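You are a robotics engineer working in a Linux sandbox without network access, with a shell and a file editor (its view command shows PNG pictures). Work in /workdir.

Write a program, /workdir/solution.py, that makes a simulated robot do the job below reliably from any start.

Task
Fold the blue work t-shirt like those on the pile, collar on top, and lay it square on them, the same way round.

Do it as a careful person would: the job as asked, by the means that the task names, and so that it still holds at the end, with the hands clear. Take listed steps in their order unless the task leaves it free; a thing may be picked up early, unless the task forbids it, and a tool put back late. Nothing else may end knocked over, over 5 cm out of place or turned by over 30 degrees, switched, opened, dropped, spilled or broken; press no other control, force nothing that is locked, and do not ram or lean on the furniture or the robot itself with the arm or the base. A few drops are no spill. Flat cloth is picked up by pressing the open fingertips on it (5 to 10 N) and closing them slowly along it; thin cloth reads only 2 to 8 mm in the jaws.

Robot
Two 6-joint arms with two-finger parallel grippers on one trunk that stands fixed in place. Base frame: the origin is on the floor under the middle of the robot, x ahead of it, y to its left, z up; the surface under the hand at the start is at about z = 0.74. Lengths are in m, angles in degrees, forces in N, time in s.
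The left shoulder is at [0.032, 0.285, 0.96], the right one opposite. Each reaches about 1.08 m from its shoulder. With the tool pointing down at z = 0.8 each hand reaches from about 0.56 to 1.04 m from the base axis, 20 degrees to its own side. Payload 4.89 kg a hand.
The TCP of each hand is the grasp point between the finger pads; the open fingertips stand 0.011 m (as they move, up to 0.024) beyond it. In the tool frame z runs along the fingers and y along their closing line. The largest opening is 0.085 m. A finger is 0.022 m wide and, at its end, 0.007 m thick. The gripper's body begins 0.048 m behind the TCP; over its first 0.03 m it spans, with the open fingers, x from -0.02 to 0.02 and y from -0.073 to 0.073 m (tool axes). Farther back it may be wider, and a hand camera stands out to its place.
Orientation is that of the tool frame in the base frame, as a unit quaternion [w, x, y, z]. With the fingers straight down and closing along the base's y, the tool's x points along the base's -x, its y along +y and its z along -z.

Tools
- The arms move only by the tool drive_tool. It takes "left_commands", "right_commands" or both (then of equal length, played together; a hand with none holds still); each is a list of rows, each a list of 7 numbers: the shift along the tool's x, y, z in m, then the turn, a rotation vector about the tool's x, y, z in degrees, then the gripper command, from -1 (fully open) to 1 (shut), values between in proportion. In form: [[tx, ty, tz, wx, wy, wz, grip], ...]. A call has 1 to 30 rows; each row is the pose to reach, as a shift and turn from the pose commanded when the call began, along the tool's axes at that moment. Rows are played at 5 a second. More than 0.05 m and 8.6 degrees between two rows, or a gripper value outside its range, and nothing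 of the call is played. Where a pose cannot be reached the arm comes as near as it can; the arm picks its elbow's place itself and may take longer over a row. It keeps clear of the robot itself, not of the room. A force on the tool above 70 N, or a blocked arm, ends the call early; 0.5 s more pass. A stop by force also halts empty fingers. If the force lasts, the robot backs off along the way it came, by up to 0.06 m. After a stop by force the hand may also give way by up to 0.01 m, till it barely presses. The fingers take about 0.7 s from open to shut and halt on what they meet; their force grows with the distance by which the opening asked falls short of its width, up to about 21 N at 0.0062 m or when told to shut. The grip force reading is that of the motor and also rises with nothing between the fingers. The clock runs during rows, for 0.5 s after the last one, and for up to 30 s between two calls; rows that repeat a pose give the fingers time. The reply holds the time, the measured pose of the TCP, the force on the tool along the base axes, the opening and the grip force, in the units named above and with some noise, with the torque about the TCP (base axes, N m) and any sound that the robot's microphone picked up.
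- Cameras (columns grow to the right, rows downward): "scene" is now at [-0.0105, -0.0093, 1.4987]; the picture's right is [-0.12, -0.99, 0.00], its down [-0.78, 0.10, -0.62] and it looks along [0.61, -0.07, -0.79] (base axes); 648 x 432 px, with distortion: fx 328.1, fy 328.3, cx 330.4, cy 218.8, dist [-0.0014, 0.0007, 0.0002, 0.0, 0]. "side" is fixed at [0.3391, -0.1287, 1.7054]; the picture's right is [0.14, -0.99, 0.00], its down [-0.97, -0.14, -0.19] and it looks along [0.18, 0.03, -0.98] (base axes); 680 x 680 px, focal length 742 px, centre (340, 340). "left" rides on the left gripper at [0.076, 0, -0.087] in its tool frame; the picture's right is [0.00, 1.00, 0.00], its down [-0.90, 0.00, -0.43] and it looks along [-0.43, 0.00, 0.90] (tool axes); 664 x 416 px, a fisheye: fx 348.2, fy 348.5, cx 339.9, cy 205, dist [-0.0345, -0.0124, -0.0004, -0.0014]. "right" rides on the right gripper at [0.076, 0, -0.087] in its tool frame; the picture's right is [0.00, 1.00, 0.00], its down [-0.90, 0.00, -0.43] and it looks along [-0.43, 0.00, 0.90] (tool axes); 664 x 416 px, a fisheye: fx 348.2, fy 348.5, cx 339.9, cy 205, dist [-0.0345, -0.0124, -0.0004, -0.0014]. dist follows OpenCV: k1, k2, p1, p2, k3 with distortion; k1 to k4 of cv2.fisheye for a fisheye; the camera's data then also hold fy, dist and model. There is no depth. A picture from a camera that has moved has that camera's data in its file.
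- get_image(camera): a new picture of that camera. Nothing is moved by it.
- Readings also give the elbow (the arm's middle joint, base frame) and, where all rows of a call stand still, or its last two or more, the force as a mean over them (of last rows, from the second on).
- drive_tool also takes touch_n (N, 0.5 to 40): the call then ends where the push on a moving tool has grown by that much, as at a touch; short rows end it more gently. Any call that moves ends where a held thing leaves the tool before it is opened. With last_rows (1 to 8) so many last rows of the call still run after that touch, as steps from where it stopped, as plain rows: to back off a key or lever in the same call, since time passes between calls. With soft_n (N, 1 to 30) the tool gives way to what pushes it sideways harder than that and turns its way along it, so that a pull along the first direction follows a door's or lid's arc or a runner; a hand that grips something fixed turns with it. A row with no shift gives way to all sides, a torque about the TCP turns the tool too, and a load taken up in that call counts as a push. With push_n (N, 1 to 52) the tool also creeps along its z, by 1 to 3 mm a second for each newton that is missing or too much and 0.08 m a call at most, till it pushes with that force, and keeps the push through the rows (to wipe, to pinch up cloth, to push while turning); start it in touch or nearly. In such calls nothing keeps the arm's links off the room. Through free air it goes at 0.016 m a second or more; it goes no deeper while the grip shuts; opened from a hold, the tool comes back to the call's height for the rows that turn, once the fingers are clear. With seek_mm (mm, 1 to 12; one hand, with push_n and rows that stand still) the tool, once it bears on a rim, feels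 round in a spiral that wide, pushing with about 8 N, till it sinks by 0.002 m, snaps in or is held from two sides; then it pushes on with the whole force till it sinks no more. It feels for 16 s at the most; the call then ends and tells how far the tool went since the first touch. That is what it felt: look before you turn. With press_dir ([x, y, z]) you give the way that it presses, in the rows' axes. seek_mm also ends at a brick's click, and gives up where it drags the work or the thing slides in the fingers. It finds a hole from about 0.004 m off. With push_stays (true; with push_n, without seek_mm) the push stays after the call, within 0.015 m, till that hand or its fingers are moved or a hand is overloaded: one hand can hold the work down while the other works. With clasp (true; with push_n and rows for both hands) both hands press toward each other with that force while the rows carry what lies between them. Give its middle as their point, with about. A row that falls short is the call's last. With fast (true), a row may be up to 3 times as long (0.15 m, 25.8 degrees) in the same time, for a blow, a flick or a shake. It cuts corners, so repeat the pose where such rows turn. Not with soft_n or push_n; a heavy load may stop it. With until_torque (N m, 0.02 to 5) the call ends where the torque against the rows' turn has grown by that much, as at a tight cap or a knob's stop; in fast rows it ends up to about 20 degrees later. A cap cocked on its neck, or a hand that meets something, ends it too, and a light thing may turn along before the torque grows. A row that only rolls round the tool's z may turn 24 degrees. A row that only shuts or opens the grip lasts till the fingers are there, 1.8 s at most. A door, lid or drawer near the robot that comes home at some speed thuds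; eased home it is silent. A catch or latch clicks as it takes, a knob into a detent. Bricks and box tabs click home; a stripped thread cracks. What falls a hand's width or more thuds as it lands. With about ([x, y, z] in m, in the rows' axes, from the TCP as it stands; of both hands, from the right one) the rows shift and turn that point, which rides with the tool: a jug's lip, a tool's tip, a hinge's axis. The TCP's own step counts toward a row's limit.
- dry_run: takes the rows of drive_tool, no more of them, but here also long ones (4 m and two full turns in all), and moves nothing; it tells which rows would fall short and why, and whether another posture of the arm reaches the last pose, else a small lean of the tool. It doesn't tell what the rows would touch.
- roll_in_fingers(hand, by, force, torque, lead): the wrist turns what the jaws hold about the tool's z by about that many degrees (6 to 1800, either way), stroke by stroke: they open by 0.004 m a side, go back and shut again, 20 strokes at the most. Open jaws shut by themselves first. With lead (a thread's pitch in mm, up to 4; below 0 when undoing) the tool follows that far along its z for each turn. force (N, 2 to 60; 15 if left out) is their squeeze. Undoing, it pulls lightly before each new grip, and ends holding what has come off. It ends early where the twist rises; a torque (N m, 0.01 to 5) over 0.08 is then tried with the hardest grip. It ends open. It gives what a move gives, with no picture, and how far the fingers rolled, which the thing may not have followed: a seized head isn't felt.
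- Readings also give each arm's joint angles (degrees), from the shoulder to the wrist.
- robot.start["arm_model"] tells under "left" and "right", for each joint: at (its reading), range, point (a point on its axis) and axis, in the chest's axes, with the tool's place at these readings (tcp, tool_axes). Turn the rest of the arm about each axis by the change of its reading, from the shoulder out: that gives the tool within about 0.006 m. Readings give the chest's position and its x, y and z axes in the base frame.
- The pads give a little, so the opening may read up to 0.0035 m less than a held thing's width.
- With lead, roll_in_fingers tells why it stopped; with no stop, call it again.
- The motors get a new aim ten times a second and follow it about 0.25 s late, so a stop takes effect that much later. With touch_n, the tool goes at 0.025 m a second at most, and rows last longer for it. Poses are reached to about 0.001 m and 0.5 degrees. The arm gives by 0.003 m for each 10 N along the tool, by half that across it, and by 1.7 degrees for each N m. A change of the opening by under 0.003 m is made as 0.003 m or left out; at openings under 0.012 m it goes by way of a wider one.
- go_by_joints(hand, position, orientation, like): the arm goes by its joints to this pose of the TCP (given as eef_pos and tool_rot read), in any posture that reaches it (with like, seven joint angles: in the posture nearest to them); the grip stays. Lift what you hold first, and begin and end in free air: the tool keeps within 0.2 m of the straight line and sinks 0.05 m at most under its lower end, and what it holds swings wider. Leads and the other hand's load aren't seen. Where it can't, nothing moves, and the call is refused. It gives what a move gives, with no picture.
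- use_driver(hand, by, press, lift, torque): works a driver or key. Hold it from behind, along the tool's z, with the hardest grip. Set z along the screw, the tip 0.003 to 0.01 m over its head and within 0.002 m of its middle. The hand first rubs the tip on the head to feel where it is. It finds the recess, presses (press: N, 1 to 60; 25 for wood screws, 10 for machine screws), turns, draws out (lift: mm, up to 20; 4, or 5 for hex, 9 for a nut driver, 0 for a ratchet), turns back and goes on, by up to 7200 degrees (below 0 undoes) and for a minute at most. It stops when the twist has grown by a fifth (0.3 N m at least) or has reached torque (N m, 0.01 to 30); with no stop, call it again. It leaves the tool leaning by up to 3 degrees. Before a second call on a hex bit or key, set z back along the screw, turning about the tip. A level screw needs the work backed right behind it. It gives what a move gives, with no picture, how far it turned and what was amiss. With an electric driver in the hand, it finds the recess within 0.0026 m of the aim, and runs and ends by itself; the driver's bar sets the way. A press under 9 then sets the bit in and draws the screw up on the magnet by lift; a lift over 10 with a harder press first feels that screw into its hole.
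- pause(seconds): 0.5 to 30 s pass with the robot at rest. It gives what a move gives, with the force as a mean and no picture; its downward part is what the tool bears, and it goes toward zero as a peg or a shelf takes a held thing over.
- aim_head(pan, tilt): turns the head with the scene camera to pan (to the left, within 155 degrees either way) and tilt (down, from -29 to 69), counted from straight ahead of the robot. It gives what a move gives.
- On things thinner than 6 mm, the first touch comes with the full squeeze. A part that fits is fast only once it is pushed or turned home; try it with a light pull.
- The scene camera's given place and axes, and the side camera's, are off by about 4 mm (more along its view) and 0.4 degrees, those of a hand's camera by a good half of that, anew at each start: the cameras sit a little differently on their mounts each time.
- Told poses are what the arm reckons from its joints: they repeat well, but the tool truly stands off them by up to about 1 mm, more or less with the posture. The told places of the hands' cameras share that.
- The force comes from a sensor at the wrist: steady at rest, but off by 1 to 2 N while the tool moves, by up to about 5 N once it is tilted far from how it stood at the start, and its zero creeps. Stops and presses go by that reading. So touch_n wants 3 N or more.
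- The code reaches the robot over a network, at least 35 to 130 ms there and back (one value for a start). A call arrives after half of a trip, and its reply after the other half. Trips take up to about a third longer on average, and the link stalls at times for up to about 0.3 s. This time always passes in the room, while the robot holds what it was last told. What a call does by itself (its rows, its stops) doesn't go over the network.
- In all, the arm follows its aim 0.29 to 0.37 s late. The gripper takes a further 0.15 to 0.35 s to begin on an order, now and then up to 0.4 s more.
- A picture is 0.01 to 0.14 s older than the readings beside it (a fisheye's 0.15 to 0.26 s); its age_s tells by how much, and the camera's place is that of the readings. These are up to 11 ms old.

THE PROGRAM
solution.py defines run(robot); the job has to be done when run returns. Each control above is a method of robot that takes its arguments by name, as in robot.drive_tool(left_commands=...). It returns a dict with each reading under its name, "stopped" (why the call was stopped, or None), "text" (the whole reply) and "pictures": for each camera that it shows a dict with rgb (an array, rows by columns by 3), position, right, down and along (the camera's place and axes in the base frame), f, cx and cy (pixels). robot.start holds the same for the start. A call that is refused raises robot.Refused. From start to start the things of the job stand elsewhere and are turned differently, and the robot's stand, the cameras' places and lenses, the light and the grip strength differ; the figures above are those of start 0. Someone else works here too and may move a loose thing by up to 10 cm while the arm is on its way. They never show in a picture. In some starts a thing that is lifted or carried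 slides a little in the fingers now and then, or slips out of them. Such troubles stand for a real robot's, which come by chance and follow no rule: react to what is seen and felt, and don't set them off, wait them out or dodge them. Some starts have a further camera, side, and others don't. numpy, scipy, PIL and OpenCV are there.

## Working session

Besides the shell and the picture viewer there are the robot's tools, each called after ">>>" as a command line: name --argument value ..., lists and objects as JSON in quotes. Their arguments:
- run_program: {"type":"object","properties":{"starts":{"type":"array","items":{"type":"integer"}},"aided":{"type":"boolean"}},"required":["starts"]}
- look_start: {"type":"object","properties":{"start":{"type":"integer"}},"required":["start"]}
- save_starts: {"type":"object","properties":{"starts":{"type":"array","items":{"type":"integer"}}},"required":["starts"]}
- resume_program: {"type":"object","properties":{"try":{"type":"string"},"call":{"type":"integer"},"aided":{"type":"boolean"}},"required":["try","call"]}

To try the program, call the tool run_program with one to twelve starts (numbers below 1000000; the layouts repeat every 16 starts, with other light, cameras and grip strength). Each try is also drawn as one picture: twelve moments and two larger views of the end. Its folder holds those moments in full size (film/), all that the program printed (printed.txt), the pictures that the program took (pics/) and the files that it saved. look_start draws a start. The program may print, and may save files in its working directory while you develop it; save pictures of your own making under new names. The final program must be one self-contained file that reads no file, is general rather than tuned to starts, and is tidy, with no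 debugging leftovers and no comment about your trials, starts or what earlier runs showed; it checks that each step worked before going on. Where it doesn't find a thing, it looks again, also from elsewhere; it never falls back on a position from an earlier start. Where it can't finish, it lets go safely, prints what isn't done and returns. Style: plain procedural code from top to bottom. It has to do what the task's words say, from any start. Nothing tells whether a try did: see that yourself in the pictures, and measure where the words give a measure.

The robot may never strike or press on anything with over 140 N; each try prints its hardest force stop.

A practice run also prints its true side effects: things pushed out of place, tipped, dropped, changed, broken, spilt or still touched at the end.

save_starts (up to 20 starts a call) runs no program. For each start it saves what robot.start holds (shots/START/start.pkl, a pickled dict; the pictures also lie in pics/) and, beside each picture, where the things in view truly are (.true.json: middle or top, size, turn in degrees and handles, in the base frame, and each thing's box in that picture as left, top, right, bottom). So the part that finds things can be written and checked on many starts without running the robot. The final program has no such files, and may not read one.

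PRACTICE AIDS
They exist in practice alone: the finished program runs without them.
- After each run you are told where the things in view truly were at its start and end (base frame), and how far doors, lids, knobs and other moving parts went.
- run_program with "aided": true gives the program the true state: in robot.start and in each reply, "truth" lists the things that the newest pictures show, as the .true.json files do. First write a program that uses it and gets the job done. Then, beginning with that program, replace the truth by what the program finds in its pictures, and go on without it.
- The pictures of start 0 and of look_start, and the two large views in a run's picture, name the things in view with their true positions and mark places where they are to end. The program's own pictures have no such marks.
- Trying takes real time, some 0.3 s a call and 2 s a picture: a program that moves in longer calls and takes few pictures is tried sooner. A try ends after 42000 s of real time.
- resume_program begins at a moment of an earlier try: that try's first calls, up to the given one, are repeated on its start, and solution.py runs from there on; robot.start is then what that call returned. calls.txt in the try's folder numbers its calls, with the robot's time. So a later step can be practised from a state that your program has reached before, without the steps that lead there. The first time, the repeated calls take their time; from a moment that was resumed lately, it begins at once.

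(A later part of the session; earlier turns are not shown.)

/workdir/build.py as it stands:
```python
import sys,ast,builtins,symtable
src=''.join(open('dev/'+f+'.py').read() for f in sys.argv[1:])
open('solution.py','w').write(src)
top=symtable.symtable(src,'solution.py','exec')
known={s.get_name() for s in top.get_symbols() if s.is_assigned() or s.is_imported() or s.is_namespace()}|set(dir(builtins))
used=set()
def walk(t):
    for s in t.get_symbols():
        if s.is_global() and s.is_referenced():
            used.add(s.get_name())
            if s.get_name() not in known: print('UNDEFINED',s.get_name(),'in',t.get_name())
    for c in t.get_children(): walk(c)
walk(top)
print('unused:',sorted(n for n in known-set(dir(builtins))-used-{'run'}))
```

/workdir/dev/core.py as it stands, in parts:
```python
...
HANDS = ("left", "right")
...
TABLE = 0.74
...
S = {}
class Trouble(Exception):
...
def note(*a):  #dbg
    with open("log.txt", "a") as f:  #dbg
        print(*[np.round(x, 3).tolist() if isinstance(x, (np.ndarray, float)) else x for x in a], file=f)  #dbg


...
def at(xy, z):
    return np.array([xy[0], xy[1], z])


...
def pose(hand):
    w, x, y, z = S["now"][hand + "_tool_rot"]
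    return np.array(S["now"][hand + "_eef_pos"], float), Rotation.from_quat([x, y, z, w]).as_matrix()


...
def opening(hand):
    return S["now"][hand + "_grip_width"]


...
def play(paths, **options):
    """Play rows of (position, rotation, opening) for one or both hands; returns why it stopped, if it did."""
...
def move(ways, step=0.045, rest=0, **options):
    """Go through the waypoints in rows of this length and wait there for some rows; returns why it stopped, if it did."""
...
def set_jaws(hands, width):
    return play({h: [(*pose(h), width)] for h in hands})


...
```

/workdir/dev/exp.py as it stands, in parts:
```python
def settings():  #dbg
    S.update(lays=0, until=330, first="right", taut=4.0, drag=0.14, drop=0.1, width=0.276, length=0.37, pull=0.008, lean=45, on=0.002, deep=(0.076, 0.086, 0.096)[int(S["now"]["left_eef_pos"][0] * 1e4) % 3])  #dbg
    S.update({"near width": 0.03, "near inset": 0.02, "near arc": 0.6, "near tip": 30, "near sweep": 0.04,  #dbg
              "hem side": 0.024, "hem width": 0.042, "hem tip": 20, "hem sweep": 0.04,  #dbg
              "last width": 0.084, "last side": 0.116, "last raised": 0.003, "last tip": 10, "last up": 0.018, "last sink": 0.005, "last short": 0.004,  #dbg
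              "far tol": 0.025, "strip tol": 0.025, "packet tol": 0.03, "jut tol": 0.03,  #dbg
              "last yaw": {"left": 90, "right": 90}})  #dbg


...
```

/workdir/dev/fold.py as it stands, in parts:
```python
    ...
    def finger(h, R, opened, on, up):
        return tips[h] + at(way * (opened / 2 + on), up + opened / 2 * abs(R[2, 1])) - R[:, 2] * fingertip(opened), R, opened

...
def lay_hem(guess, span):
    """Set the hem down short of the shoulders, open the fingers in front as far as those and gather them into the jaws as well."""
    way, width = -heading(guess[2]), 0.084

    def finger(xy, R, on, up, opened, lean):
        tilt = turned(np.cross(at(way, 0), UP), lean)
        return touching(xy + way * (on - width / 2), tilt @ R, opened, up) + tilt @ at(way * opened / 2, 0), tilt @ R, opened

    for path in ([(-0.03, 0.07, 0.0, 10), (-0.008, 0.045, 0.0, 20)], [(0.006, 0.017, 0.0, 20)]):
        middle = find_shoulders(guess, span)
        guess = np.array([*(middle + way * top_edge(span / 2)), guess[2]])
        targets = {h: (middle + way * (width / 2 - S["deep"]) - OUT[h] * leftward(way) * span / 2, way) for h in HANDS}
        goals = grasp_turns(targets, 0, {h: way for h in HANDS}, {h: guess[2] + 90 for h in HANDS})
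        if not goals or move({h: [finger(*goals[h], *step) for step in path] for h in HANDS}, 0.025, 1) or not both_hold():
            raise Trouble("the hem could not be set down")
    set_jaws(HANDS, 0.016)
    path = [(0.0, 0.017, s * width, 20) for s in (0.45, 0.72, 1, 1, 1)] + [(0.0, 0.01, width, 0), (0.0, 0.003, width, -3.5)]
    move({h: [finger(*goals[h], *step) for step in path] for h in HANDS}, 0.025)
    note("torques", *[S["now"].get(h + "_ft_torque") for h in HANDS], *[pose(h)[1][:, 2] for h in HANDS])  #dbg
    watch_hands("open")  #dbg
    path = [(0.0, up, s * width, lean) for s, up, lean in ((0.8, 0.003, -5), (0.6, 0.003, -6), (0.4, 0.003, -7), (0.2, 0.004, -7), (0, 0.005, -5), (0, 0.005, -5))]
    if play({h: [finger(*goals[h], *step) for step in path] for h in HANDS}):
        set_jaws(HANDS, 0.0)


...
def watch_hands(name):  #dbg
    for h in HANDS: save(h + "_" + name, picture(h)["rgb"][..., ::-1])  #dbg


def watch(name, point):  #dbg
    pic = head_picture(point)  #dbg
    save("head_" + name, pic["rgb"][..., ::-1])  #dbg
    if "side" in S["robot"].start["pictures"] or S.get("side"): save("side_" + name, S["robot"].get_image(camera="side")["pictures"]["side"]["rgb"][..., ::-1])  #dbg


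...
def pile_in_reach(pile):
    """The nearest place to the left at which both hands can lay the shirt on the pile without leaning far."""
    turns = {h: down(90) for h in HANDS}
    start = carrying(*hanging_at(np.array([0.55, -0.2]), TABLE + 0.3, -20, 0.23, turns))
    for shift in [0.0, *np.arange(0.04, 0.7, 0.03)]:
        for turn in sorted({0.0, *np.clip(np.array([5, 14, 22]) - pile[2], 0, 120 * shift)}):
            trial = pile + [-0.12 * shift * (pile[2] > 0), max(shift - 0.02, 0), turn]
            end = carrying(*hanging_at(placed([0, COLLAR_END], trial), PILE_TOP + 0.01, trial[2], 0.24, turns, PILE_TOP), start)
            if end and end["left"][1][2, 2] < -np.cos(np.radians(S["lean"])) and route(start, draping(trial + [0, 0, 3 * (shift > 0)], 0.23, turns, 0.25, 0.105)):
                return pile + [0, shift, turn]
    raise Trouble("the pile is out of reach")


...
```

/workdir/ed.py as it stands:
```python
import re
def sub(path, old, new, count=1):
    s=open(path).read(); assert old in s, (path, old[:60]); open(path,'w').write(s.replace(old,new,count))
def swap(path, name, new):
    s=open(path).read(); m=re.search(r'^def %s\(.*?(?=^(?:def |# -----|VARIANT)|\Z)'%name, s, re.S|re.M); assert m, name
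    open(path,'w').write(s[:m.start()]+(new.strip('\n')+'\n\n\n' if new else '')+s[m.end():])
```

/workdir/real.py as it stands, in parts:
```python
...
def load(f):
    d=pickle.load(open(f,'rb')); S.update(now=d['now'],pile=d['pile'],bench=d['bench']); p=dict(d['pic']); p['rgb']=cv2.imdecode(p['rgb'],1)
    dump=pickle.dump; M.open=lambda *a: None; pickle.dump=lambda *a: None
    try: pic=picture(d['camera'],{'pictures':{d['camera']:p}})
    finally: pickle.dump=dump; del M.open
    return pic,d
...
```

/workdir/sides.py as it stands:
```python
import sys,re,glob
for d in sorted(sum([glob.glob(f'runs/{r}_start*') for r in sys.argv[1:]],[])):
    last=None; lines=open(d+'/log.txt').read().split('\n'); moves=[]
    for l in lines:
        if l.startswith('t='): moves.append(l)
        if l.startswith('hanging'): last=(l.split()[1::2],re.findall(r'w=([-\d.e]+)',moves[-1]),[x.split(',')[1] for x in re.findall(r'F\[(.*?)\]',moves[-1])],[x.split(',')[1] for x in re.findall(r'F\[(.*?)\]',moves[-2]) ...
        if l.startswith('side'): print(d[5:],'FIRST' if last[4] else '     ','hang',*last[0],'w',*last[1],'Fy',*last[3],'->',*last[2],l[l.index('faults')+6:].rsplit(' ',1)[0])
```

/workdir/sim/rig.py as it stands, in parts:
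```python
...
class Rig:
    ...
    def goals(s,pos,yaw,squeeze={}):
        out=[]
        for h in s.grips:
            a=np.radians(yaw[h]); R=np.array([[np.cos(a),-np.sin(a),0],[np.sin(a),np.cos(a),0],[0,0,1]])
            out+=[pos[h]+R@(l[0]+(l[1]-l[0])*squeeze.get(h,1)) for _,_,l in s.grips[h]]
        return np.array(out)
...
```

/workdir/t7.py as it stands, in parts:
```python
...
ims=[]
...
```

```bash
cd /workdir && python3 sides.py 026 | cut -c1-200
```

```text
026_start32 FIRST hang 0.504 0.636 w 0.0037 0.0031 Fy  -1.2  1.9 ->  -2.6  2.9  [0.015, -0.695, 0.499, 0.678, 2.0] face False
026_start32       hang 0.568 0.657 w 0.0037 0.0028 Fy  -0.3  0.7 ->  -1.8  2.0  [0.855, -1.642, 2.85, 0.567, 2.0] face False
026_start33 FIRST hang 0.508 0.639 w 0.0035 0.0024 Fy  -1.8  1.0 ->  -2.8  2.6  [0.02, 0.072, 0.281, 0.189, 2.0] face True
026_start33       hang 0.46 0.646 w 0.0046 0.0046 Fy  -1.8  0.8 ->  -3.9  2.4  [0.18, -0.015, 0.747, 0.011, 0.36] face False
026_start35 FIRST hang 0.484 0.615 w 0.0032 0.0024 Fy  -3.0  3.9 ->  -4.2  5.0  [0.601, -3.824, 0.754, 1.297, 2.0] face True
026_start35 FIRST hang 0.492 0.645 w 0.0036 0.0032 Fy  -0.6  1.4 ->  -2.4  3.6  [0.0, -1.156, 0.228, 0.685, 2.0] face False
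026_start35       hang 0.532 0.643 w 0.0032 0.0024 Fy  0.6  0.7 ->  -0.5  1.6  [0.068, -1.645, 1.191, 0.044, 0.92] face True
026_start35       hang 0.444 0.633 w 0.0029 0.0024 Fy  0.6  0.3 ->  -0.5  1.9  [0.0, -0.434, 0.361, 0.643, 2.0] face False
026_start35       hang 0.5 0.676 w 0.0032 0.0024 Fy  0.6  0.1 ->  -1.9  3.3  [0.0, -3.36, 2.041, -0.118, 1.28] face False
026_start36 FIRST hang 0.504 0.651 w 0.0036 0.0027 Fy  -0.2  1.4 ->  -2.6  3.6  [0.829, -0.7, 0.196, 0.079, 1.92] face True
026_start36       hang 0.472 0.656 w 0.004 0.0023 Fy  0.7  0.7 ->  -1.7  2.6  [0.204, -0.592, 0.353, -0.287, 0.84] face False
026_start38 FIRST hang 0.492 0.625 w 0.0036 0.0023 Fy  -2.2  2.0 ->  -2.4  3.1  [0.568, -0.548, 0.302, 0.53, 2.0] face True
026_start38       hang 0.452 0.652 w 0.0029 0.0036 Fy  -1.1  0.8 ->  -3.6  3.4  [0.352, -0.09, 0.234, 0.159, 0.8] face False
026_start39 FIRST hang 0.52 0.641 w 0.0041 0.0031 Fy  -1.4  1.1 ->  -4.2  4.1  [0.237, -2.188, 0.105, 0.549, 2.0] face True
026_start39       hang 0.556 0.637 w 0.0037 0.0031 Fy  -0.3  -0.3 ->  -1.2  1.1  [0.132, -1.022, 1.13, -0.082, 0.72] face False
026_start39       hang 0.396 0.635 w 0.0031 0.0027 Fy  0.7  0.7 ->  -1.1  2.1  [0.121, -0.199, 0.84, 0.988, 2.0] face True
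026_start39       hang 0.456 0.654 w 0.0037 0.0027 Fy  -0.7  0.1 ->  -3.0  3.0  [0.022, -2.122, 1.477, 0.286, 1.04] face False
026_start39       hang 0.508 0.62 w 0.0041 0.0027 Fy  -0.4  0.0 ->  -1.0  0.7  [0.035, -1.074, 0.307, 0.149, 0.92] face True
026_start39       hang 0.584 0.643 w 0.0037 0.0024 Fy  -0.3  -0.8 ->  -1.4  2.1  [0.109, -2.875, 2.829, 0.073, 0.56] face False
026_start40 FIRST hang 0.492 0.63 w 0.0036 0.0023 Fy  -2.7  1.0 ->  -3.6  2.8  [0.468, -0.348, 0.243, 0.37, 2.0] face True
026_start40       hang 0.46 0.654 w 0.004 0.0027 Fy  -1.1  0.5 ->  -2.9  2.2  [0.309, 0.208, 0.343, -0.047, 0.32] face False
026_start42 FIRST hang 0.524 0.644 w 0.0027 0.0036 Fy  -1.4  0.8 ->  -2.6  2.3  [1.578, -4.456, 3.635, -0.062, 1.8] face False
026_start42 FIRST hang 0.5 0.635 w 0.0044 0.0024 Fy  -1.5  1.6 ->  -2.8  2.5  [0.0, -1.805, 0.133, 0.738, 2.0] face True
026_start42 FIRST hang 0.508 0.635 w 0.0041 0.0044 Fy  -1.6  1.6 ->  -3.8  3.1  [0.0, -0.862, 0.345, 0.61, 2.0] face True
026_start42       hang 0.444 0.649 w 0.0044 0.0048 Fy  -0.5  0.2 ->  -3.1  3.3  [0.385, 0.033, 0.781, -0.029, 0.16] face False
026_start43 FIRST hang 0.48 0.62 w 0.0032 0.0024 Fy  -2.7  2.0 ->  -2.5  2.3  [1.228, -2.331, 0.977, 0.387, 2.0] face True
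026_start44 FIRST hang 0.504 0.626 w 0.004 0.002 Fy  -2.0  2.0 ->  -2.1  2.4  [0.634, -0.177, 0.3, 0.443, 2.0] face True
026_start44       hang 0.472 0.66 w 0.0032 0.0044 Fy  -0.4  1.1 ->  -3.7  3.7  [0.468, 0.426, 0.519, 0.052, 0.2] face False
026_start46 FIRST hang 0.508 0.634 w 0.0036 0.0024 Fy  -2.1  1.1 ->  -3.9  3.6  [1.033, -1.839, 2.389, 1.594, 2.0] face True
026_start46 FIRST hang 0.492 0.64 w 0.0036 0.004 Fy  -1.6  1.1 ->  -3.4  3.4  [0.0, -0.574, 0.516, 0.848, 2.0] face False
026_start46       hang 0.456 0.65 w 0.0032 0.0032 Fy  -0.6  0.4 ->  -3.6  2.8  [0.338, 0.211, 0.331, 0.104, 0.6] face True
026_start46       hang 0.452 0.654 w 0.0044 0.0036 Fy  -0.8  1.2 ->  -4.9  4.4  [0.078, 0.098, 0.54, 0.084, 0.4] face False
026_start47 FIRST hang 0.516 0.648 w 0.0036 0.0024 Fy  -0.8  1.0 ->  -3.6  3.7  [0.573, -0.154, 0.257, 0.547, 2.0] face True
026_start47       hang 0.484 0.661 w 0.0044 0.0036 Fy  0.3  0.7 ->  -3.5  4.6  [0.243, 0.262, 0.752, 0.047, 0.36] face False
```

```bash
cd /workdir && cat real.py piles.py; for k in 33 36 38 40 42 44 46 47; do echo "== $k"; grep -E "^(deep|last grip|packet|stack|collar|strip \[|pile seen|halves)" runs/026_start$k/log.txt | cut -c1-230; done; python3 - <<'E'
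import pickle,glob
f=sorted(glob.glob('runs/026_start33/p*.pkl'))
for g in f[-3:]:
    d=pickle.load(open(g,'rb')); print(g,d['truth'],d['piletruth'])
E
```

```text
import pickle, glob, sys
import solution as M
from solution import *
M.note=lambda *a: None
M.save=lambda *a: None
def load(f):
    d=pickle.load(open(f,'rb')); S.update(now=d['now'],pile=d['pile'],bench=d['bench']); p=dict(d['pic']); p['rgb']=cv2.imdecode(p['rgb'],1)
    dump=pickle.dump; M.open=lambda *a: None; pickle.dump=lambda *a: None
    try: pic=picture(d['camera'],{'pictures':{d['camera']:p}})
    finally: pickle.dump=dump; del M.open
    return pic,d
def before(run,word,count=1):
    """the last pictures before each log line that starts with word"""
    out=[]; last=[]
    for l in open(f'runs/{run}/log.txt'):
        if l.startswith('   pic'): _,k,c=l.split(); last.append(f'runs/{run}/p{int(k):03d}_{c}.pkl')
        if l.startswith(word): out.append((l.strip(),last[-count:]))
    return out
import sys,glob,cv2,numpy as np
run=sys.argv[1]; ims=[]
for r in sys.argv[2:]:
    f=sorted(glob.glob(f'runs/{run}_start{r}/*pile.png'))[-1]
    im=cv2.imread(f)[70:340,205:475]; im=(255*(im/255.)**0.65).astype('u1'); im=cv2.resize(im,(470,470),interpolation=cv2.INTER_CUBIC)
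    cv2.putText(im,r,(5,20),0,0.7,(0,0,255),2); ims.append(im)
while len(ims)%4: ims.append(ims[0]*0)
cv2.imwrite('v/m0.png',np.vstack([np.hstack(ims[i:i+4]) for i in range(0,len(ims),4)]))
== 33
deep 0.076
strip [0.63, 0.724, -91.794] length 0.675 width 0.295
halves [0.143, 0.145, 0.148, 0.149, 0.15]
pile seen [0.472, -0.24, 18.692] 0.267 [([0.465, -0.241, 0.769], 19.0), ([0.476, -0.235, 0.749], 16.0)]
last grip [0.615, 0.279] 0.247 0.253 0.1
packet -0.144 0.148 hang 0.253 [0.25, 0.256, 0.258, 0.258, 0.26, 0.26, 0.262, 0.262, 0.266]
stack [-0.15, -0.188] [0.144, 0.164] print 763 997 [0.016, -0.062] [0.0, -0.076]
collar [0.003, 0.176] 0.59945005
== 36
deep 0.086
strip [0.684, 0.6, -90.682] length 0.684 width 0.285
halves [0.139, 0.14, 0.143, 0.146, 0.152]
pile seen [0.825, -0.409, 15.999] 0.267 [([0.82, -0.407, 0.769], 16.0), ([0.832, -0.398, 0.749], 14.0)]
pile seen [0.813, -0.349, 25.743] 0.264 [([0.808, -0.347, 0.769], 26.0), ([0.818, -0.354, 0.749], 23.0)]
last grip [0.681, 0.233] 0.248 0.252 0.11
packet -0.158 0.142 hang 0.252 [0.282, 0.28, 0.276, 0.272, 0.27, 0.268, 0.262, 0.26, 0.254]
stack [-0.16, -0.188] [0.138, 0.178] print 786 1021 [-0.004, -0.05] [0.0, -0.076]
collar [0.007, 0.192] 0.5050902
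pile seen [0.83, -0.415, 18.857] 0.317 [([0.823, -0.403, 0.769], 18.0), ([0.833, -0.395, 0.749], 16.0)]
== 38
deep 0.096
strip [0.603, 0.652, -87.978] length 0.678 width 0.276
halves [0.133, 0.135, 0.138, 0.141, 0.143]
pile seen [0.544, -0.301, -13.128] 0.263 [([0.538, -0.295, 0.769], -13.0), ([0.553, -0.291, 0.749], -15.0)]
last grip [0.634, 0.233] 0.221 0.247 0.114
packet -0.134 0.134 hang 0.247 [0.18, 0.222, 0.24, 0.256, 0.26, 0.25, 0.24, 0.23, 0.22]
stack [-0.14, -0.19] [0.148, 0.17] print 936 1081 [0.006, -0.064] [0.0, -0.078]
collar [0.001, 0.173] 0.54437864
== 40
deep 0.076
strip [0.63, 0.472, -91.676] length 0.686 width 0.279
halves [0.131, 0.133, 0.141, 0.142, 0.143]
pile seen [0.421, -0.467, 6.446] 0.267 [([0.42, -0.468, 0.769], 7.0), ([0.434, -0.455, 0.749], 4.0)]
last grip [0.61, 0.254] 0.221 0.261 0.093
packet -0.15 0.136 hang 0.261 [0.254, 0.258, 0.26, 0.258, 0.262, 0.26, 0.262, 0.262, 0.258]
stack [-0.15, -0.188] [0.15, 0.174] print 819 937 [0.008, -0.07] [-0.002, -0.076]
collar [0.021, 0.176] 0.5530763
== 42
deep 0.096
strip [0.64, 0.686, -92.565] length 0.682 width 0.291
halves [0.142, 0.143, 0.145, 0.147, 0.148]
pile seen [0.643, -0.263, -10.459] 0.265 [([0.64, -0.262, 0.769], -10.0), ([0.655, -0.261, 0.749], -13.0)]
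last grip [0.655, 0.224] 0.243 0.247 0.119
packet -0.136 0.144 hang 0.247 [0.236, 0.24, 0.24, 0.238, 0.242, 0.246, 0.246, 0.25, 0.246]
stack [-0.148, -0.188] [0.146, 0.16] print 803 980 [0.014, -0.076] [0.0, -0.078]
collar [0.012, 0.17] 0.67606896
== 44
deep 0.086
strip [0.631, 0.49, -90.91] length 0.688 width 0.279
halves [0.134, 0.137, 0.139, 0.141, 0.144]
pile seen [0.745, -0.484, 12.853] 0.269 [([0.743, -0.481, 0.769], 13.0), ([0.756, -0.469, 0.749], 10.0)]
pile seen [0.735, -0.389, 15.817] 0.263 [([0.734, -0.386, 0.769], 16.0), ([0.746, -0.385, 0.749], 13.0)]
last grip [0.627, 0.246] 0.233 0.256 0.107
packet -0.134 0.148 hang 0.256 [0.258, 0.26, 0.26, 0.262, 0.262, 0.266, 0.264, 0.264, 0.264]
stack [-0.138, -0.19] [0.16, 0.168] print 912 1018 [0.014, -0.068] [0.0, -0.076]
collar [-0.005, 0.178] 0.7351462
pile seen [0.745, -0.471, 11.554] 0.304 [([0.746, -0.476, 0.769], 13.0), ([0.758, -0.463, 0.749], 12.0)]
== 46
deep 0.096
strip [0.63, 0.46, -90.714] length 0.679 width 0.281
halves [0.123, 0.131, 0.143, 0.148, 0.149]
pile seen [0.736, -0.582, 16.559] 0.265 [([0.727, -0.581, 0.769], 17.0), ([0.739, -0.572, 0.749], 14.0)]
pile seen [0.719, -0.463, 27.127] 0.262 [([0.71, -0.463, 0.769], 27.0), ([0.72, -0.469, 0.749], 24.0)]
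last grip [0.637, 0.23] 0.209 0.249 0.112
packet -0.134 0.152 hang 0.249 [0.24, 0.25, 0.252, 0.256, 0.26, 0.258, 0.252, 0.246, 0.246]
stack [-0.138, -0.19] [0.148, 0.164] print 753 979 [0.004, -0.064] [-0.002, -0.078]
collar [-0.003, 0.179] 0.60779995
pile seen [0.738, -0.578, 16.898] 0.294 [([0.73, -0.579, 0.769], 19.0), ([0.741, -0.568, 0.749], 17.0)]
== 47
deep 0.076
strip [0.633, 0.565, -90.722] length 0.685 width 0.287
halves [0.139, 0.14, 0.143, 0.146, 0.147]
pile seen [0.574, -0.381, 12.298] 0.273 [([0.574, -0.375, 0.769], 13.0), ([0.587, -0.362, 0.749], 10.0)]
last grip [0.635, 0.254] 0.241 0.258 0.099
packet -0.138 0.146 hang 0.258 [0.272, 0.282, 0.29, 0.296, 0.3, 0.294, 0.29, 0.286, 0.284]
stack [-0.15, -0.188] [0.148, 0.158] print 945 1060 [0.002, -0.09] [0.0, -0.074]
collar [-0.004, 0.177] 0.83714527
runs/026_start33/p056_right.pkl {'name': 'blue work t-shirt', 'centre': [0.453, -0.247, 0.793], 'corners': [[0.271, -0.163, 0.794], [0.37, -0.43, 0.787], [0.642, -0.325, 0.789], [0.554, -0.058, 0.782]], 'top_z': 0.823, 'own_corners': [[0.58, -0.133, 0.781], [0.625, -0.27, 0.785], [0.448, -0.215, 0.784], [0.471, -0.278, 0.789]], 'lies_open': 0.27, 'neck': [0.606, -0.197, 0.781]} [([0.465, -0.241, 0.769], 19.0), ([0.476, -0.235, 0.749], 16.0)]
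runs/026_start33/p057_right.pkl {'name': 'blue work t-shirt', 'centre': [0.453, -0.247, 0.793], 'corners': [[0.271, -0.163, 0.794], [0.37, -0.43, 0.787], [0.642, -0.325, 0.789], [0.554, -0.058, 0.782]], 'top_z': 0.823, 'own_corners': [[0.58, -0.133, 0.781], [0.625, -0.27, 0.785], [0.448, -0.215, 0.784], [0.471, -0.278, 0.789]], 'lies_open': 0.27, 'neck': [0.606, -0.197, 0.781]} [([0.465, -0.241, 0.769], 19.0), ([0.476, -0.235, 0.749], 16.0)]
runs/026_start33/p058_scene.pkl {'name': 'blue work t-shirt', 'centre': [0.453, -0.247, 0.793], 'corners': [[0.271, -0.163, 0.794], [0.37, -0.43, 0.787], [0.642, -0.325, 0.789], [0.554, -0.058, 0.782]], 'top_z': 0.823, 'own_corners': [[0.58, -0.133, 0.781], [0.625, -0.27, 0.785], [0.448, -0.215, 0.784], [0.471, -0.278, 0.789]], 'lies_open': 0.27, 'neck': [0.606, -0.197, 0.781]} [([0.465, -0.241, 0.769], 19.0), ([0.476, -0.235, 0.749], 16.0)]
```

```bash
cd /workdir && cat > final.py <<'E'
import pickle,glob,sys,numpy as np
run=sys.argv[1]
for k in sys.argv[2:]:
    g=sorted(glob.glob(f'runs/{run}_start{k}/p*.pkl'))[-1]
    d=pickle.load(open(g,'rb')); t=d['truth']; (c,y)=d['piletruth'][0]
    a=np.array([np.cos(np.radians(y)),np.sin(np.radians(y))]); l=np.array([-a[1],a[0]])
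    loc=lambda p: np.round([(np.array(p[:2])-c[:2])@l,(np.array(p[:2])-c[:2])@a],3)
    C=np.array([loc(p) for p in t['corners']])
    sides=[np.linalg.norm(C[i]-C[i-1]) for i in (1,2)]
    e=C[1]-C[0]; ang=(np.degrees(np.arctan2(e[1],e[0]))+45)%90-45
    print(k,'size',np.round(sorted(sides),3),'mid',C.mean(0).round(3),'ang %.1f'%ang,'across',C[:,0].min(),C[:,0].max(),'along',C[:,1].min(),C[:,1].max(),'neck',loc(t['neck']),'H',*[loc(p) for p in t['own_corners'][:2]],'top %.3f'%(t['top_z']-c[2]-0.01))
E
python3 final.py 026 33 36 38 40 42 44 46 47; ls runs/026_start33 | grep -v "^p0\|^d0"; cat shots/0/pics/000_side.true.json 2>/dev/null | head -80
```

```text
33 size [0.285 0.291] mid [-0.001 -0.006] ang -1.4 across -0.148 0.144 along -0.158 0.144 neck [-0.004  0.148] H [0.065 0.144] [-0.08   0.142] top 0.044
calls.txt
film
film.png
log.txt
pics
printed.txt
solution.py
{"time_s": 0.0, "things": [{"name": "blue work t-shirt", "centre": [0.54, -0.075, 0.781], "corners": [[0.396, -0.055, 0.752], [0.544, -0.189, 0.769], [0.68, -0.055, 0.742], [0.54, 0.045, 0.751]], "top_z": 0.881, "own_corners": [[0.399, -0.052, 0.742], [0.538, -0.056, 0.741], [0.467, -0.164, 0.743], [0.46, -0.007, 0.741]], "lies_open": 0.13, "neck": [0.68, -0.062, 0.749], "box": [230, 219, 410, 429]}, {"name": "folded blue work t-shirt", "centre": [0.542, -0.512, 0.769], "size": [0.286, 0.372, 0.02], "yaw": -89.0, "tilt": 0, "foot_top_z": [0.76, 0.779], "box": [545, 229, 680, 512]}, {"name": "folded blue work t-shirt", "centre": [0.559, -0.508, 0.749], "size": [0.286, 0.372, 0.02], "yaw": -92.0, "tilt": 0, "foot_top_z": [0.736, 0.762], "box": [531, 227, 606, 481]}]}Traceback (most recent call last):
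  File "/workdir/final.py", line 5, in <module>
    d=pickle.load(open(g,'rb')); t=d['truth']; (c,y)=d['piletruth'][0]
                                                     ~~~~~~~~~~~~~~^^^
IndexError: list index out of range
```

```bash
cd /workdir && python3 piles.py 026 33 36 38 40 42 44 46 47
```

```text
(no output)
```

```bash
cd /workdir && cat > final.py <<'E'
import pickle,glob,sys,numpy as np
run=sys.argv[1]
for k in sys.argv[2:]:
    for g in sorted(glob.glob(f'runs/{run}_start{k}/p*.pkl'))[::-1]:
        d=pickle.load(open(g,'rb'))
        if d['piletruth']: break
    t=d['truth']; (c,y)=d['piletruth'][0]
    a=np.array([np.cos(np.radians(y)),np.sin(np.radians(y))]); l=np.array([-a[1],a[0]])
    loc=lambda p: np.round(1000*np.array([(np.array(p[:2])-c[:2])@l,(np.array(p[:2])-c[:2])@a])).astype(int).tolist()
    C=sorted([loc(p) for p in t['corners']],key=lambda p:(p[1]>0,p[0]))
    print(k,'corners',C,'neck',loc(t['neck']),'H',*[loc(p) for p in t['own_corners'][:2]],'S',*[loc(p) for p in t['own_corners'][2:]],'c',loc(t['centre']),'top %.3f'%(t['top_z']-c[2]-0.01),t['lies_open'])
E
python3 final.py 026 33 36 38 40 42 44 46 47
```

```text
33 corners [[-148, -151], [137, -158], [-137, 140], [144, 144]] neck [-4, 148] H [65, 144] [-80, 142] S [30, -8] [-37, -6] c [-2, -13] top 0.044 0.27
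36 corners [[-162, -166], [123, -160], [-135, 152], [122, 147]] neck [3, 153] H [103, 111] [-63, 125] S [46, 46] [-48, 13] c [-8, -16] top 0.040 0.28
38 corners [[-128, -154], [141, -151], [-135, 145], [113, 161]] neck [-3, 163] H [14, 147] [-78, 119] S [39, 21] [-62, 22] c [-4, -11] top 0.046 0.26
40 corners [[-149, -159], [137, -156], [-122, 150], [148, 142]] neck [21, 147] H [60, 161] [-31, 148] S [37, 0] [-53, 15] c [2, -14] top 0.037 0.27
42 corners [[-143, -151], [145, -173], [-123, 149], [136, 147]] neck [-5, 154] H [69, 106] [-87, 119] S [37, 2] [-48, 29] c [-2, -20] top 0.051 0.28
44 corners [[-121, -171], [153, -156], [-132, 144], [117, 163]] neck [-16, 148] H [25, 137] [-56, 141] S [51, 17] [-56, 37] c [1, -12] top 0.041 0.27
46 corners [[-129, -159], [147, -140], [-137, 152], [121, 153]] neck [-17, 160] H [14, 129] [-53, 133] S [53, 19] [-58, 37] c [0, -12] top 0.045 0.26
47 corners [[-140, -172], [141, -167], [-144, 127], [115, 145]] neck [-18, 130] H [28, 128] [-78, 126] S [46, -16] [-63, 14] c [-6, -28] top 0.044 0.26
```

View /workdir/v/m0.png

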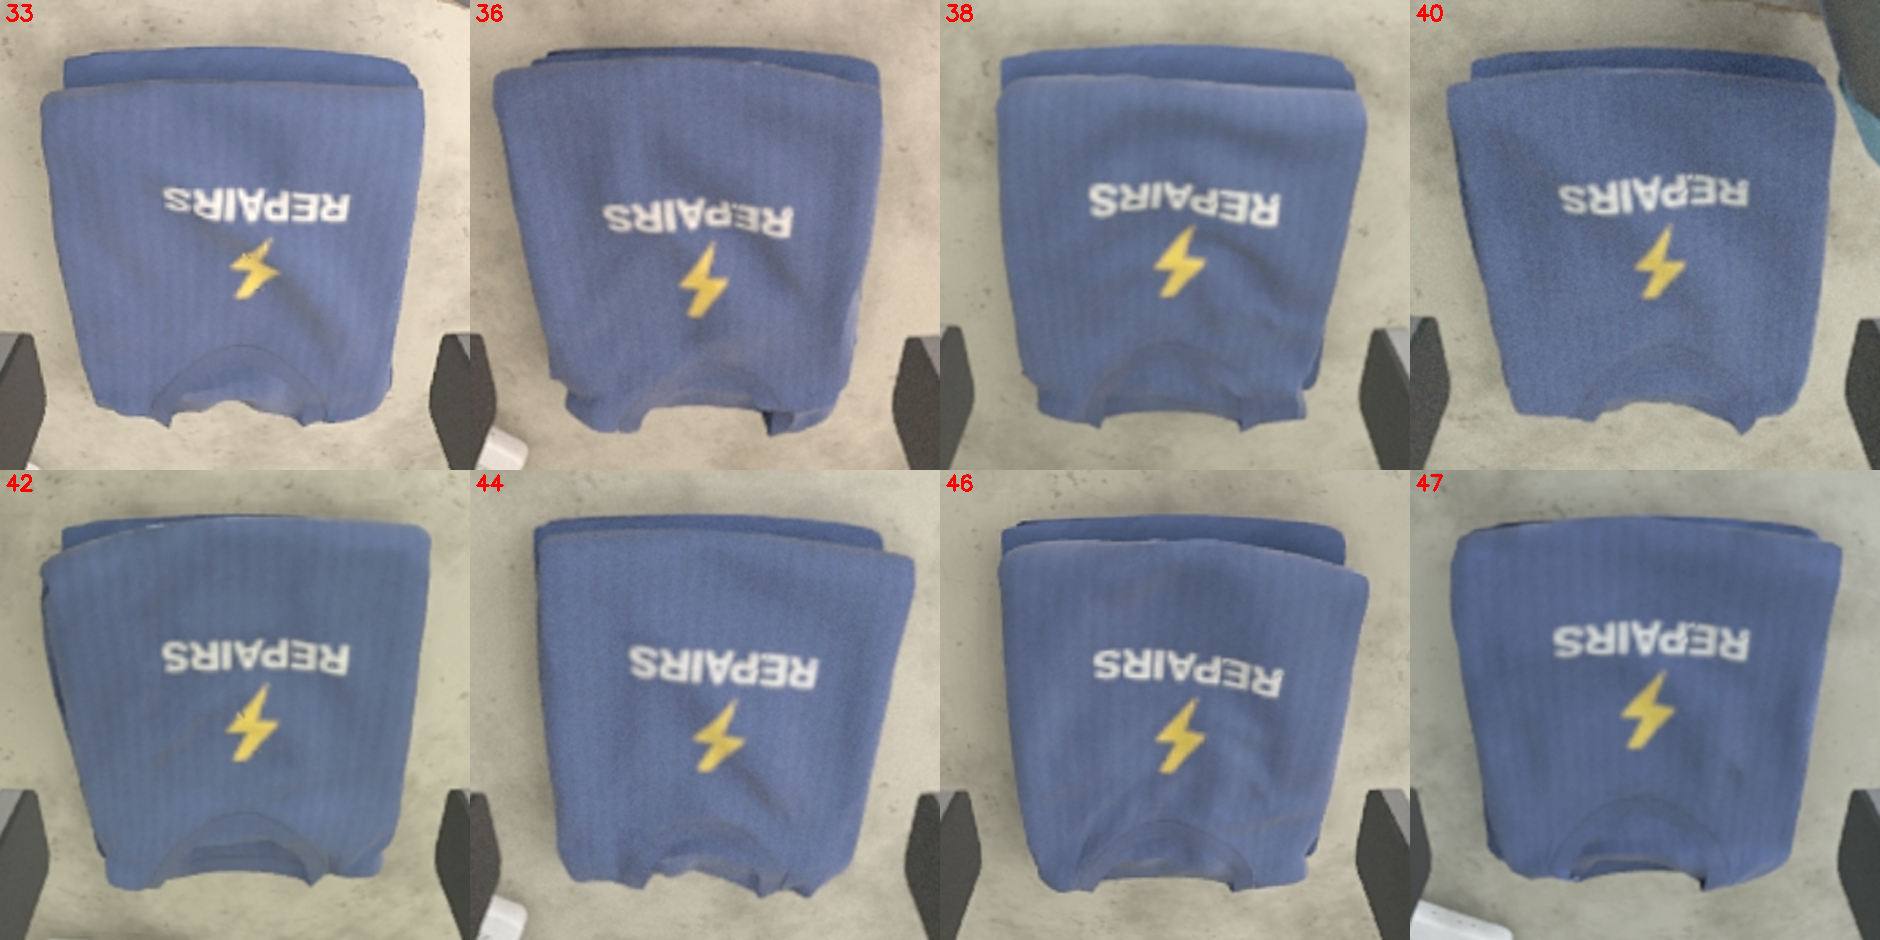

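```bash
cd /workdir && cat > /tmp/e.py <<'E'
from ed import sub, swap
sub('dev/fold.py','''    set_jaws(HANDS, 0.016)
    path = [(0.0, 0.017, s * width, 20) for s in (0.45, 0.72, 1, 1, 1)] + [(0.0, 0.01, width, 0), (0.0, 0.003, width, -3.5)]
    move({h: [finger(*goals[h], *step) for step in path] for h in HANDS}, 0.025)
    note("torques", *[S["now"].get(h + "_ft_torque") for h in HANDS], *[pose(h)[1][:, 2] for h in HANDS])  #dbg
    watch_hands("open")  #dbg
    path = [(0.0, up, s * width, lean) for s, up, lean in ((0.8, 0.003, -5), (0.6, 0.003, -6), (0.4, 0.003, -7), (0.2, 0.004, -7), (0, 0.005, -5), (0, 0.005, -5))]
    if play({h: [finger(*goals[h], *step) for step in path] for h in HANDS}):
        set_jaws(HANDS, 0.0)
''','''    for height in (0.017, 0.01):
        set_jaws(HANDS, 0.018)
        path = [(0.0, height, s * width, 20) for s in (0.22, 0.45, 0.72, 1, 1, 1)] + [(0.0, 0.01, width, 0), (0.0, 0.003, width, -3.5)]
        move({h: [finger(*goals[h], *step) for step in path] for h in HANDS}, 0.025)
        watch_hands("open")  #dbg
        watch("open", at(middle, TABLE))  #dbg
        path = [(0.0, up, s * width, lean) for s, up, lean in ((0.8, 0.003, -5), (0.6, 0.003, -6), (0.4, 0.003, -7), (0.2, 0.004, -7), (0, 0.005, -5), (0, 0.005, -5))]
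        play({h: [finger(*goals[h], *step) for step in path] for h in HANDS})
        set_jaws(HANDS, 0.0)
        watch_hands("bit")  #dbg
    if not all(0.006 < opening(h) < 0.03 for h in HANDS):
        raise Trouble("the shoulders could not be taken")
''')
sub('dev/exp.py','''on=0.002, deep=(0.076, 0.086, 0.096)[int(S["now"]["left_eef_pos"][0] * 1e4) % 3])''','on=0.0, deep=0.145)')
sub('dev/fold.py','0.23, turns, 0.25, 0.105)','0.23, turns, 0.22, 0.165)')
E
PYTHONPATH=. python3 /tmp/e.py && python3 build.py core shape survey grip spread fold exp res
```

```text
unused: ['TIME_LIMIT']
```

>>> resume_program --try "021_start5" --call 102 --aided true

```text
start 5: the program ran to its end; ended at 240 s after 61 calls; force stops 0; side effects: none; picture: runs/027_start5/film.png
truly, at the start (base frame, m): blue work t-shirt middle [0.486, 0.077, 0.781], its own corners (two of the hem, then the upper outer ends) [[0.345, 0.098, 0.742], [0.483, 0.095, 0.741], [0.414, -0.013, 0.743], [0.405, 0.144, 0.741]], the middle of its top edge [0.626, 0.091, 0.749], 13% lying open; folded blue work t-shirt middle [0.538, -0.479, 0.769], turned -95.0 degrees; folded blue work t-shirt middle [0.554, -0.482, 0.749], turned -98.0 degrees
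truly, at the end (base frame, m): blue work t-shirt middle [0.514, -0.478, 0.793], its own corners (two of the hem, then the upper outer ends) [[0.648, -0.447, 0.783], [0.629, -0.538, 0.786], [0.592, -0.424, 0.789], [0.596, -0.538, 0.795]], the middle of its top edge [0.575, -0.518, 0.808], 25% lying open; folded blue work t-shirt middle [0.538, -0.479, 0.769], turned -95.0 degrees; folded blue work t-shirt middle [0.554, -0.482, 0.749], turned -98.0 degrees
Trouble: the collar does not lie over that of the shirt below
```

```bash
cd /workdir; ls runs/027_start5/d*; grep -v "truth\|pic " runs/027_start5/log.txt | sed -n '12,70p' | cut -c1-200; python3 final.py 027 5
```

```text
runs/027_start5/d001_strip.png
runs/027_start5/d002_pile.png
runs/027_start5/d003_left_look.png
runs/027_start5/d004_right_look.png
runs/027_start5/d005_left_look.png
runs/027_start5/d006_right_look.png
runs/027_start5/d007_left_open.png
runs/027_start5/d008_right_open.png
runs/027_start5/d009_head_open.png
runs/027_start5/d010_side_open.png
runs/027_start5/d011_left_bit.png
runs/027_start5/d012_right_bit.png
runs/027_start5/d013_left_open.png
runs/027_start5/d014_right_open.png
runs/027_start5/d015_head_open.png
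runs/027_start5/d016_side_open.png
runs/027_start5/d017_left_bit.png
runs/027_start5/d018_right_bit.png
runs/027_start5/d019_hang.png
runs/027_start5/d020_left_down.png
runs/027_start5/d021_right_down.png
runs/027_start5/d022_head_down.png
runs/027_start5/d023_side_down.png
runs/027_start5/d024_left_swept.png
runs/027_start5/d025_right_swept.png
runs/027_start5/d026_pile.png
runs/027_start5/d027_collar.png
runs/027_start5/d028_head_end.png
runs/027_start5/d029_side_end.png
target right [0.512, -0.224] [0.005, 1.0] 0 -> [0.512, -0.231] [0.005, 1.0]
t=170.1 n=5 real=6 | l [ 0.74  -0.202  0.767] F[0.7, 0.0, 6.1] w=0.0423 | r [ 0.507 -0.209  0.768] F[0.6, 0.0, 9.4] w=0.0428
t=172.6 n=5 real=26 | l [ 0.74  -0.182  0.768] F[1.1, -1.7, 9.9] w=0.0071 | r [ 0.504 -0.19   0.77 ] F[-1.5, -4.5, 21.2] w=0.0055
hem pull 0.124 left [ 0.18 -0.01 -0.98] -0 right [ 0.35 -0.01 -0.94] -0
t=179.0 n=22 real=66 | l [0.752 0.144 0.839] F[-1.1, -0.6, 0.3] w=0.0069 | r [0.509 0.135 0.837] F[1.4, 0.3, 0.6] w=0.0053
shoulders [0.749, 0.337] [0.515, 0.335] guess [0.631, 0.31]
t=181.7 n=5 real=30 | l [0.751 0.175 0.81 ] F[0.3, 0.0, 0.1] w=0.0069 | r [0.515 0.175 0.808] F[1.3, -0.4, 0.9] w=0.0053
shoulders [0.749, 0.34] [0.515, 0.335] guess [0.632, 0.336]
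t=183.2 n=3 real=17 | l [0.752 0.19  0.781] F[-0.2, -0.5, 1.3] w=0.0069 | r [0.515 0.191 0.781] F[0.7, -1.2, 3.6] w=0.0053
t=184.5 n=1 real=16 | l [0.752 0.19  0.782] F[0.3, 0.2, 0.8] w=0.0179 | r [0.515 0.191 0.781] F[0.8, 0.4, 1.3] w=0.0184
t=188.1 n=10 real=45 | l [0.75  0.235 0.758] F[-1.3, 1.3, 12.5] w=0.0835 | r [0.516 0.236 0.756] F[1.3, 0.7, 10.8] w=0.0851
t=192.5 n=6 real=52 | l [0.751 0.193 0.771] F[0.2, 0.3, 10.4] w=0.0097 | r [0.516 0.195 0.77 ] F[3.1, 0.6, 11.7] w=0.0099
t=193.4 n=1 real=19 | l [0.751 0.193 0.771] F[-0.2, 0.2, 10.4] w=0.0097 | r [0.516 0.195 0.77 ] F[3.4, 0.6, 11.6] w=0.0099
t=196.0 n=1 real=45 | l [0.751 0.194 0.772] F[-0.7, 0.4, 3.0] w=0.0173 | r [0.516 0.195 0.772] F[0.3, 0.4, 2.2] w=0.0179
t=200.2 n=13 real=58 | l [0.75  0.234 0.754] F[-0.8, -0.5, 13.4] w=0.0851 | r [0.514 0.236 0.749] F[1.2, -0.7, 11.9] w=0.0851
t=203.1 n=6 real=40 | l [0.751 0.193 0.77 ] F[-1.1, -2.3, 13.4] w=0.0099 | r [0.515 0.195 0.77 ] F[0.4, -1.2, 12.7] w=0.012
t=204.6 n=1 real=28 | l [0.751 0.193 0.77 ] F[-1.6, -2.6, 14.0] w=0.0099 | r [0.515 0.195 0.77 ] F[0.8, -0.9, 12.2] w=0.012
last grip [0.631, 0.192] 0.232 0.222 0.165
t=211.4 n=27 real=159 | l [0.573 0.173 1.179] F[-0.2, -0.7, -0.8] w=0.0097 | r [ 0.574 -0.07   1.18 ] F[-0.3, 0.8, -0.4] w=0.0115
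packet -0.13 0.136 hang 0.222 [0.216, 0.218, 0.22, 0.224, 0.222, 0.218, 0.216, 0.212, 0.206]
t=217.5 n=19 real=148 | l [ 0.341 -0.339  1.053] F[-0.7, -1.0, -0.3] w=0.0097 | r [ 0.319 -0.584  1.058] F[0.2, 1.8, -0.6] w=0.0115
t=221.9 n=17 real=71 | l [ 0.576 -0.36   0.824] F[-2.5, -0.5, 3.7] w=0.0099 | r [ 0.56  -0.604  0.823] F[-1.5, 2.7, 2.5] w=0.0115
sweep 0.153 left [ 0.06 -0.18 -0.98] [ 0.32 -0.53 -0.78] right [-0.09  0.01 -1.  ] [-0.09  0.01 -1.  ]
t=228.3 n=19 real=51 | l [ 0.741 -0.367  0.875] F[0.3, 0.8, -0.9] w=0.0347 | r [ 0.729 -0.621  0.874] F[0.0, 0.2, -0.1] w=0.0347
t=233.0 n=14 real=2 | l [0.417 0.619 1.05 ] F[-0.1, -0.1, 0.5] w=0.0449 | r [ 0.729 -0.62   0.874] F[0.0, 0.0, -0.2] w=0.0347
t=235.6 n=9 real=1 | l [0.417 0.618 1.05 ] F[0.0, -0.1, 0.5] w=0.0449 | r [ 0.371 -0.466  1.141] F[0.8, 0.1, -0.1] w=0.0851
stack [-0.142, -0.196] [0.15, 0.142] print 995 1047 [0.008, -0.056] [0.0, -0.076]
t=237.9 n=8 real=1 | l [0.417 0.618 1.05 ] F[0.2, 0.3, 0.4] w=0.0449 | r [ 0.639 -0.491  0.939] F[0.4, 0.3, -0.6] w=0.0851
collar [-0.017, 0.198] 0.51500434
TROUBLE the collar does not lie over that of the shirt below
t=239.8 n=5 real=1 | l [0.42  0.621 1.05 ] F[-0.1, 0.7, 0.2] w=0.0449 | r [ 0.419 -0.4    1.05 ] F[0.1, -0.2, 0.2] w=0.0453
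5 corners [[-138, -183], [146, -173], [-136, 111], [130, 102]] neck [-36, 40] H [41, 107] [-51, 96] S [59, 49] [-54, 63] c [-1, -24] top 0.059 0.25
```

```bash
cd /workdir && cat > seq.py <<'E'
import sys,glob,cv2,numpy as np
d='runs/'+sys.argv[1]; C=int(sys.argv[2]); ims=[]
for n in sys.argv[3:]:
    f=glob.glob(f'{d}/d{int(n):03d}*')[0]; im=cv2.imread(f)
    if 'side' in f:
        c=ndc=None
        b=im.astype(float); m=(b[...,0]>1.25*b[...,1]+5)&(b[...,0]>1.3*b[...,2])
        im=im
    im=(255*(im/255.)**0.6).astype('u1'); W=1800//C; im=cv2.resize(im,(W,W*416//664),interpolation=cv2.INTER_AREA)
    cv2.putText(im,f.split('/')[-1][:-4],(5,20),0,0.6,(0,0,255),1); ims.append(im)
while len(ims)%C: ims.append(ims[0]*0)
cv2.imwrite('v/m0.png',np.vstack([np.hstack(ims[i:i+C]) for i in range(0,len(ims),C)]))
E
python3 seq.py 027_start5 3 7 8 9 11 12 15 13 14 16 17 18 19 20 21 23 24 25 26
```

```text
(no output)
```

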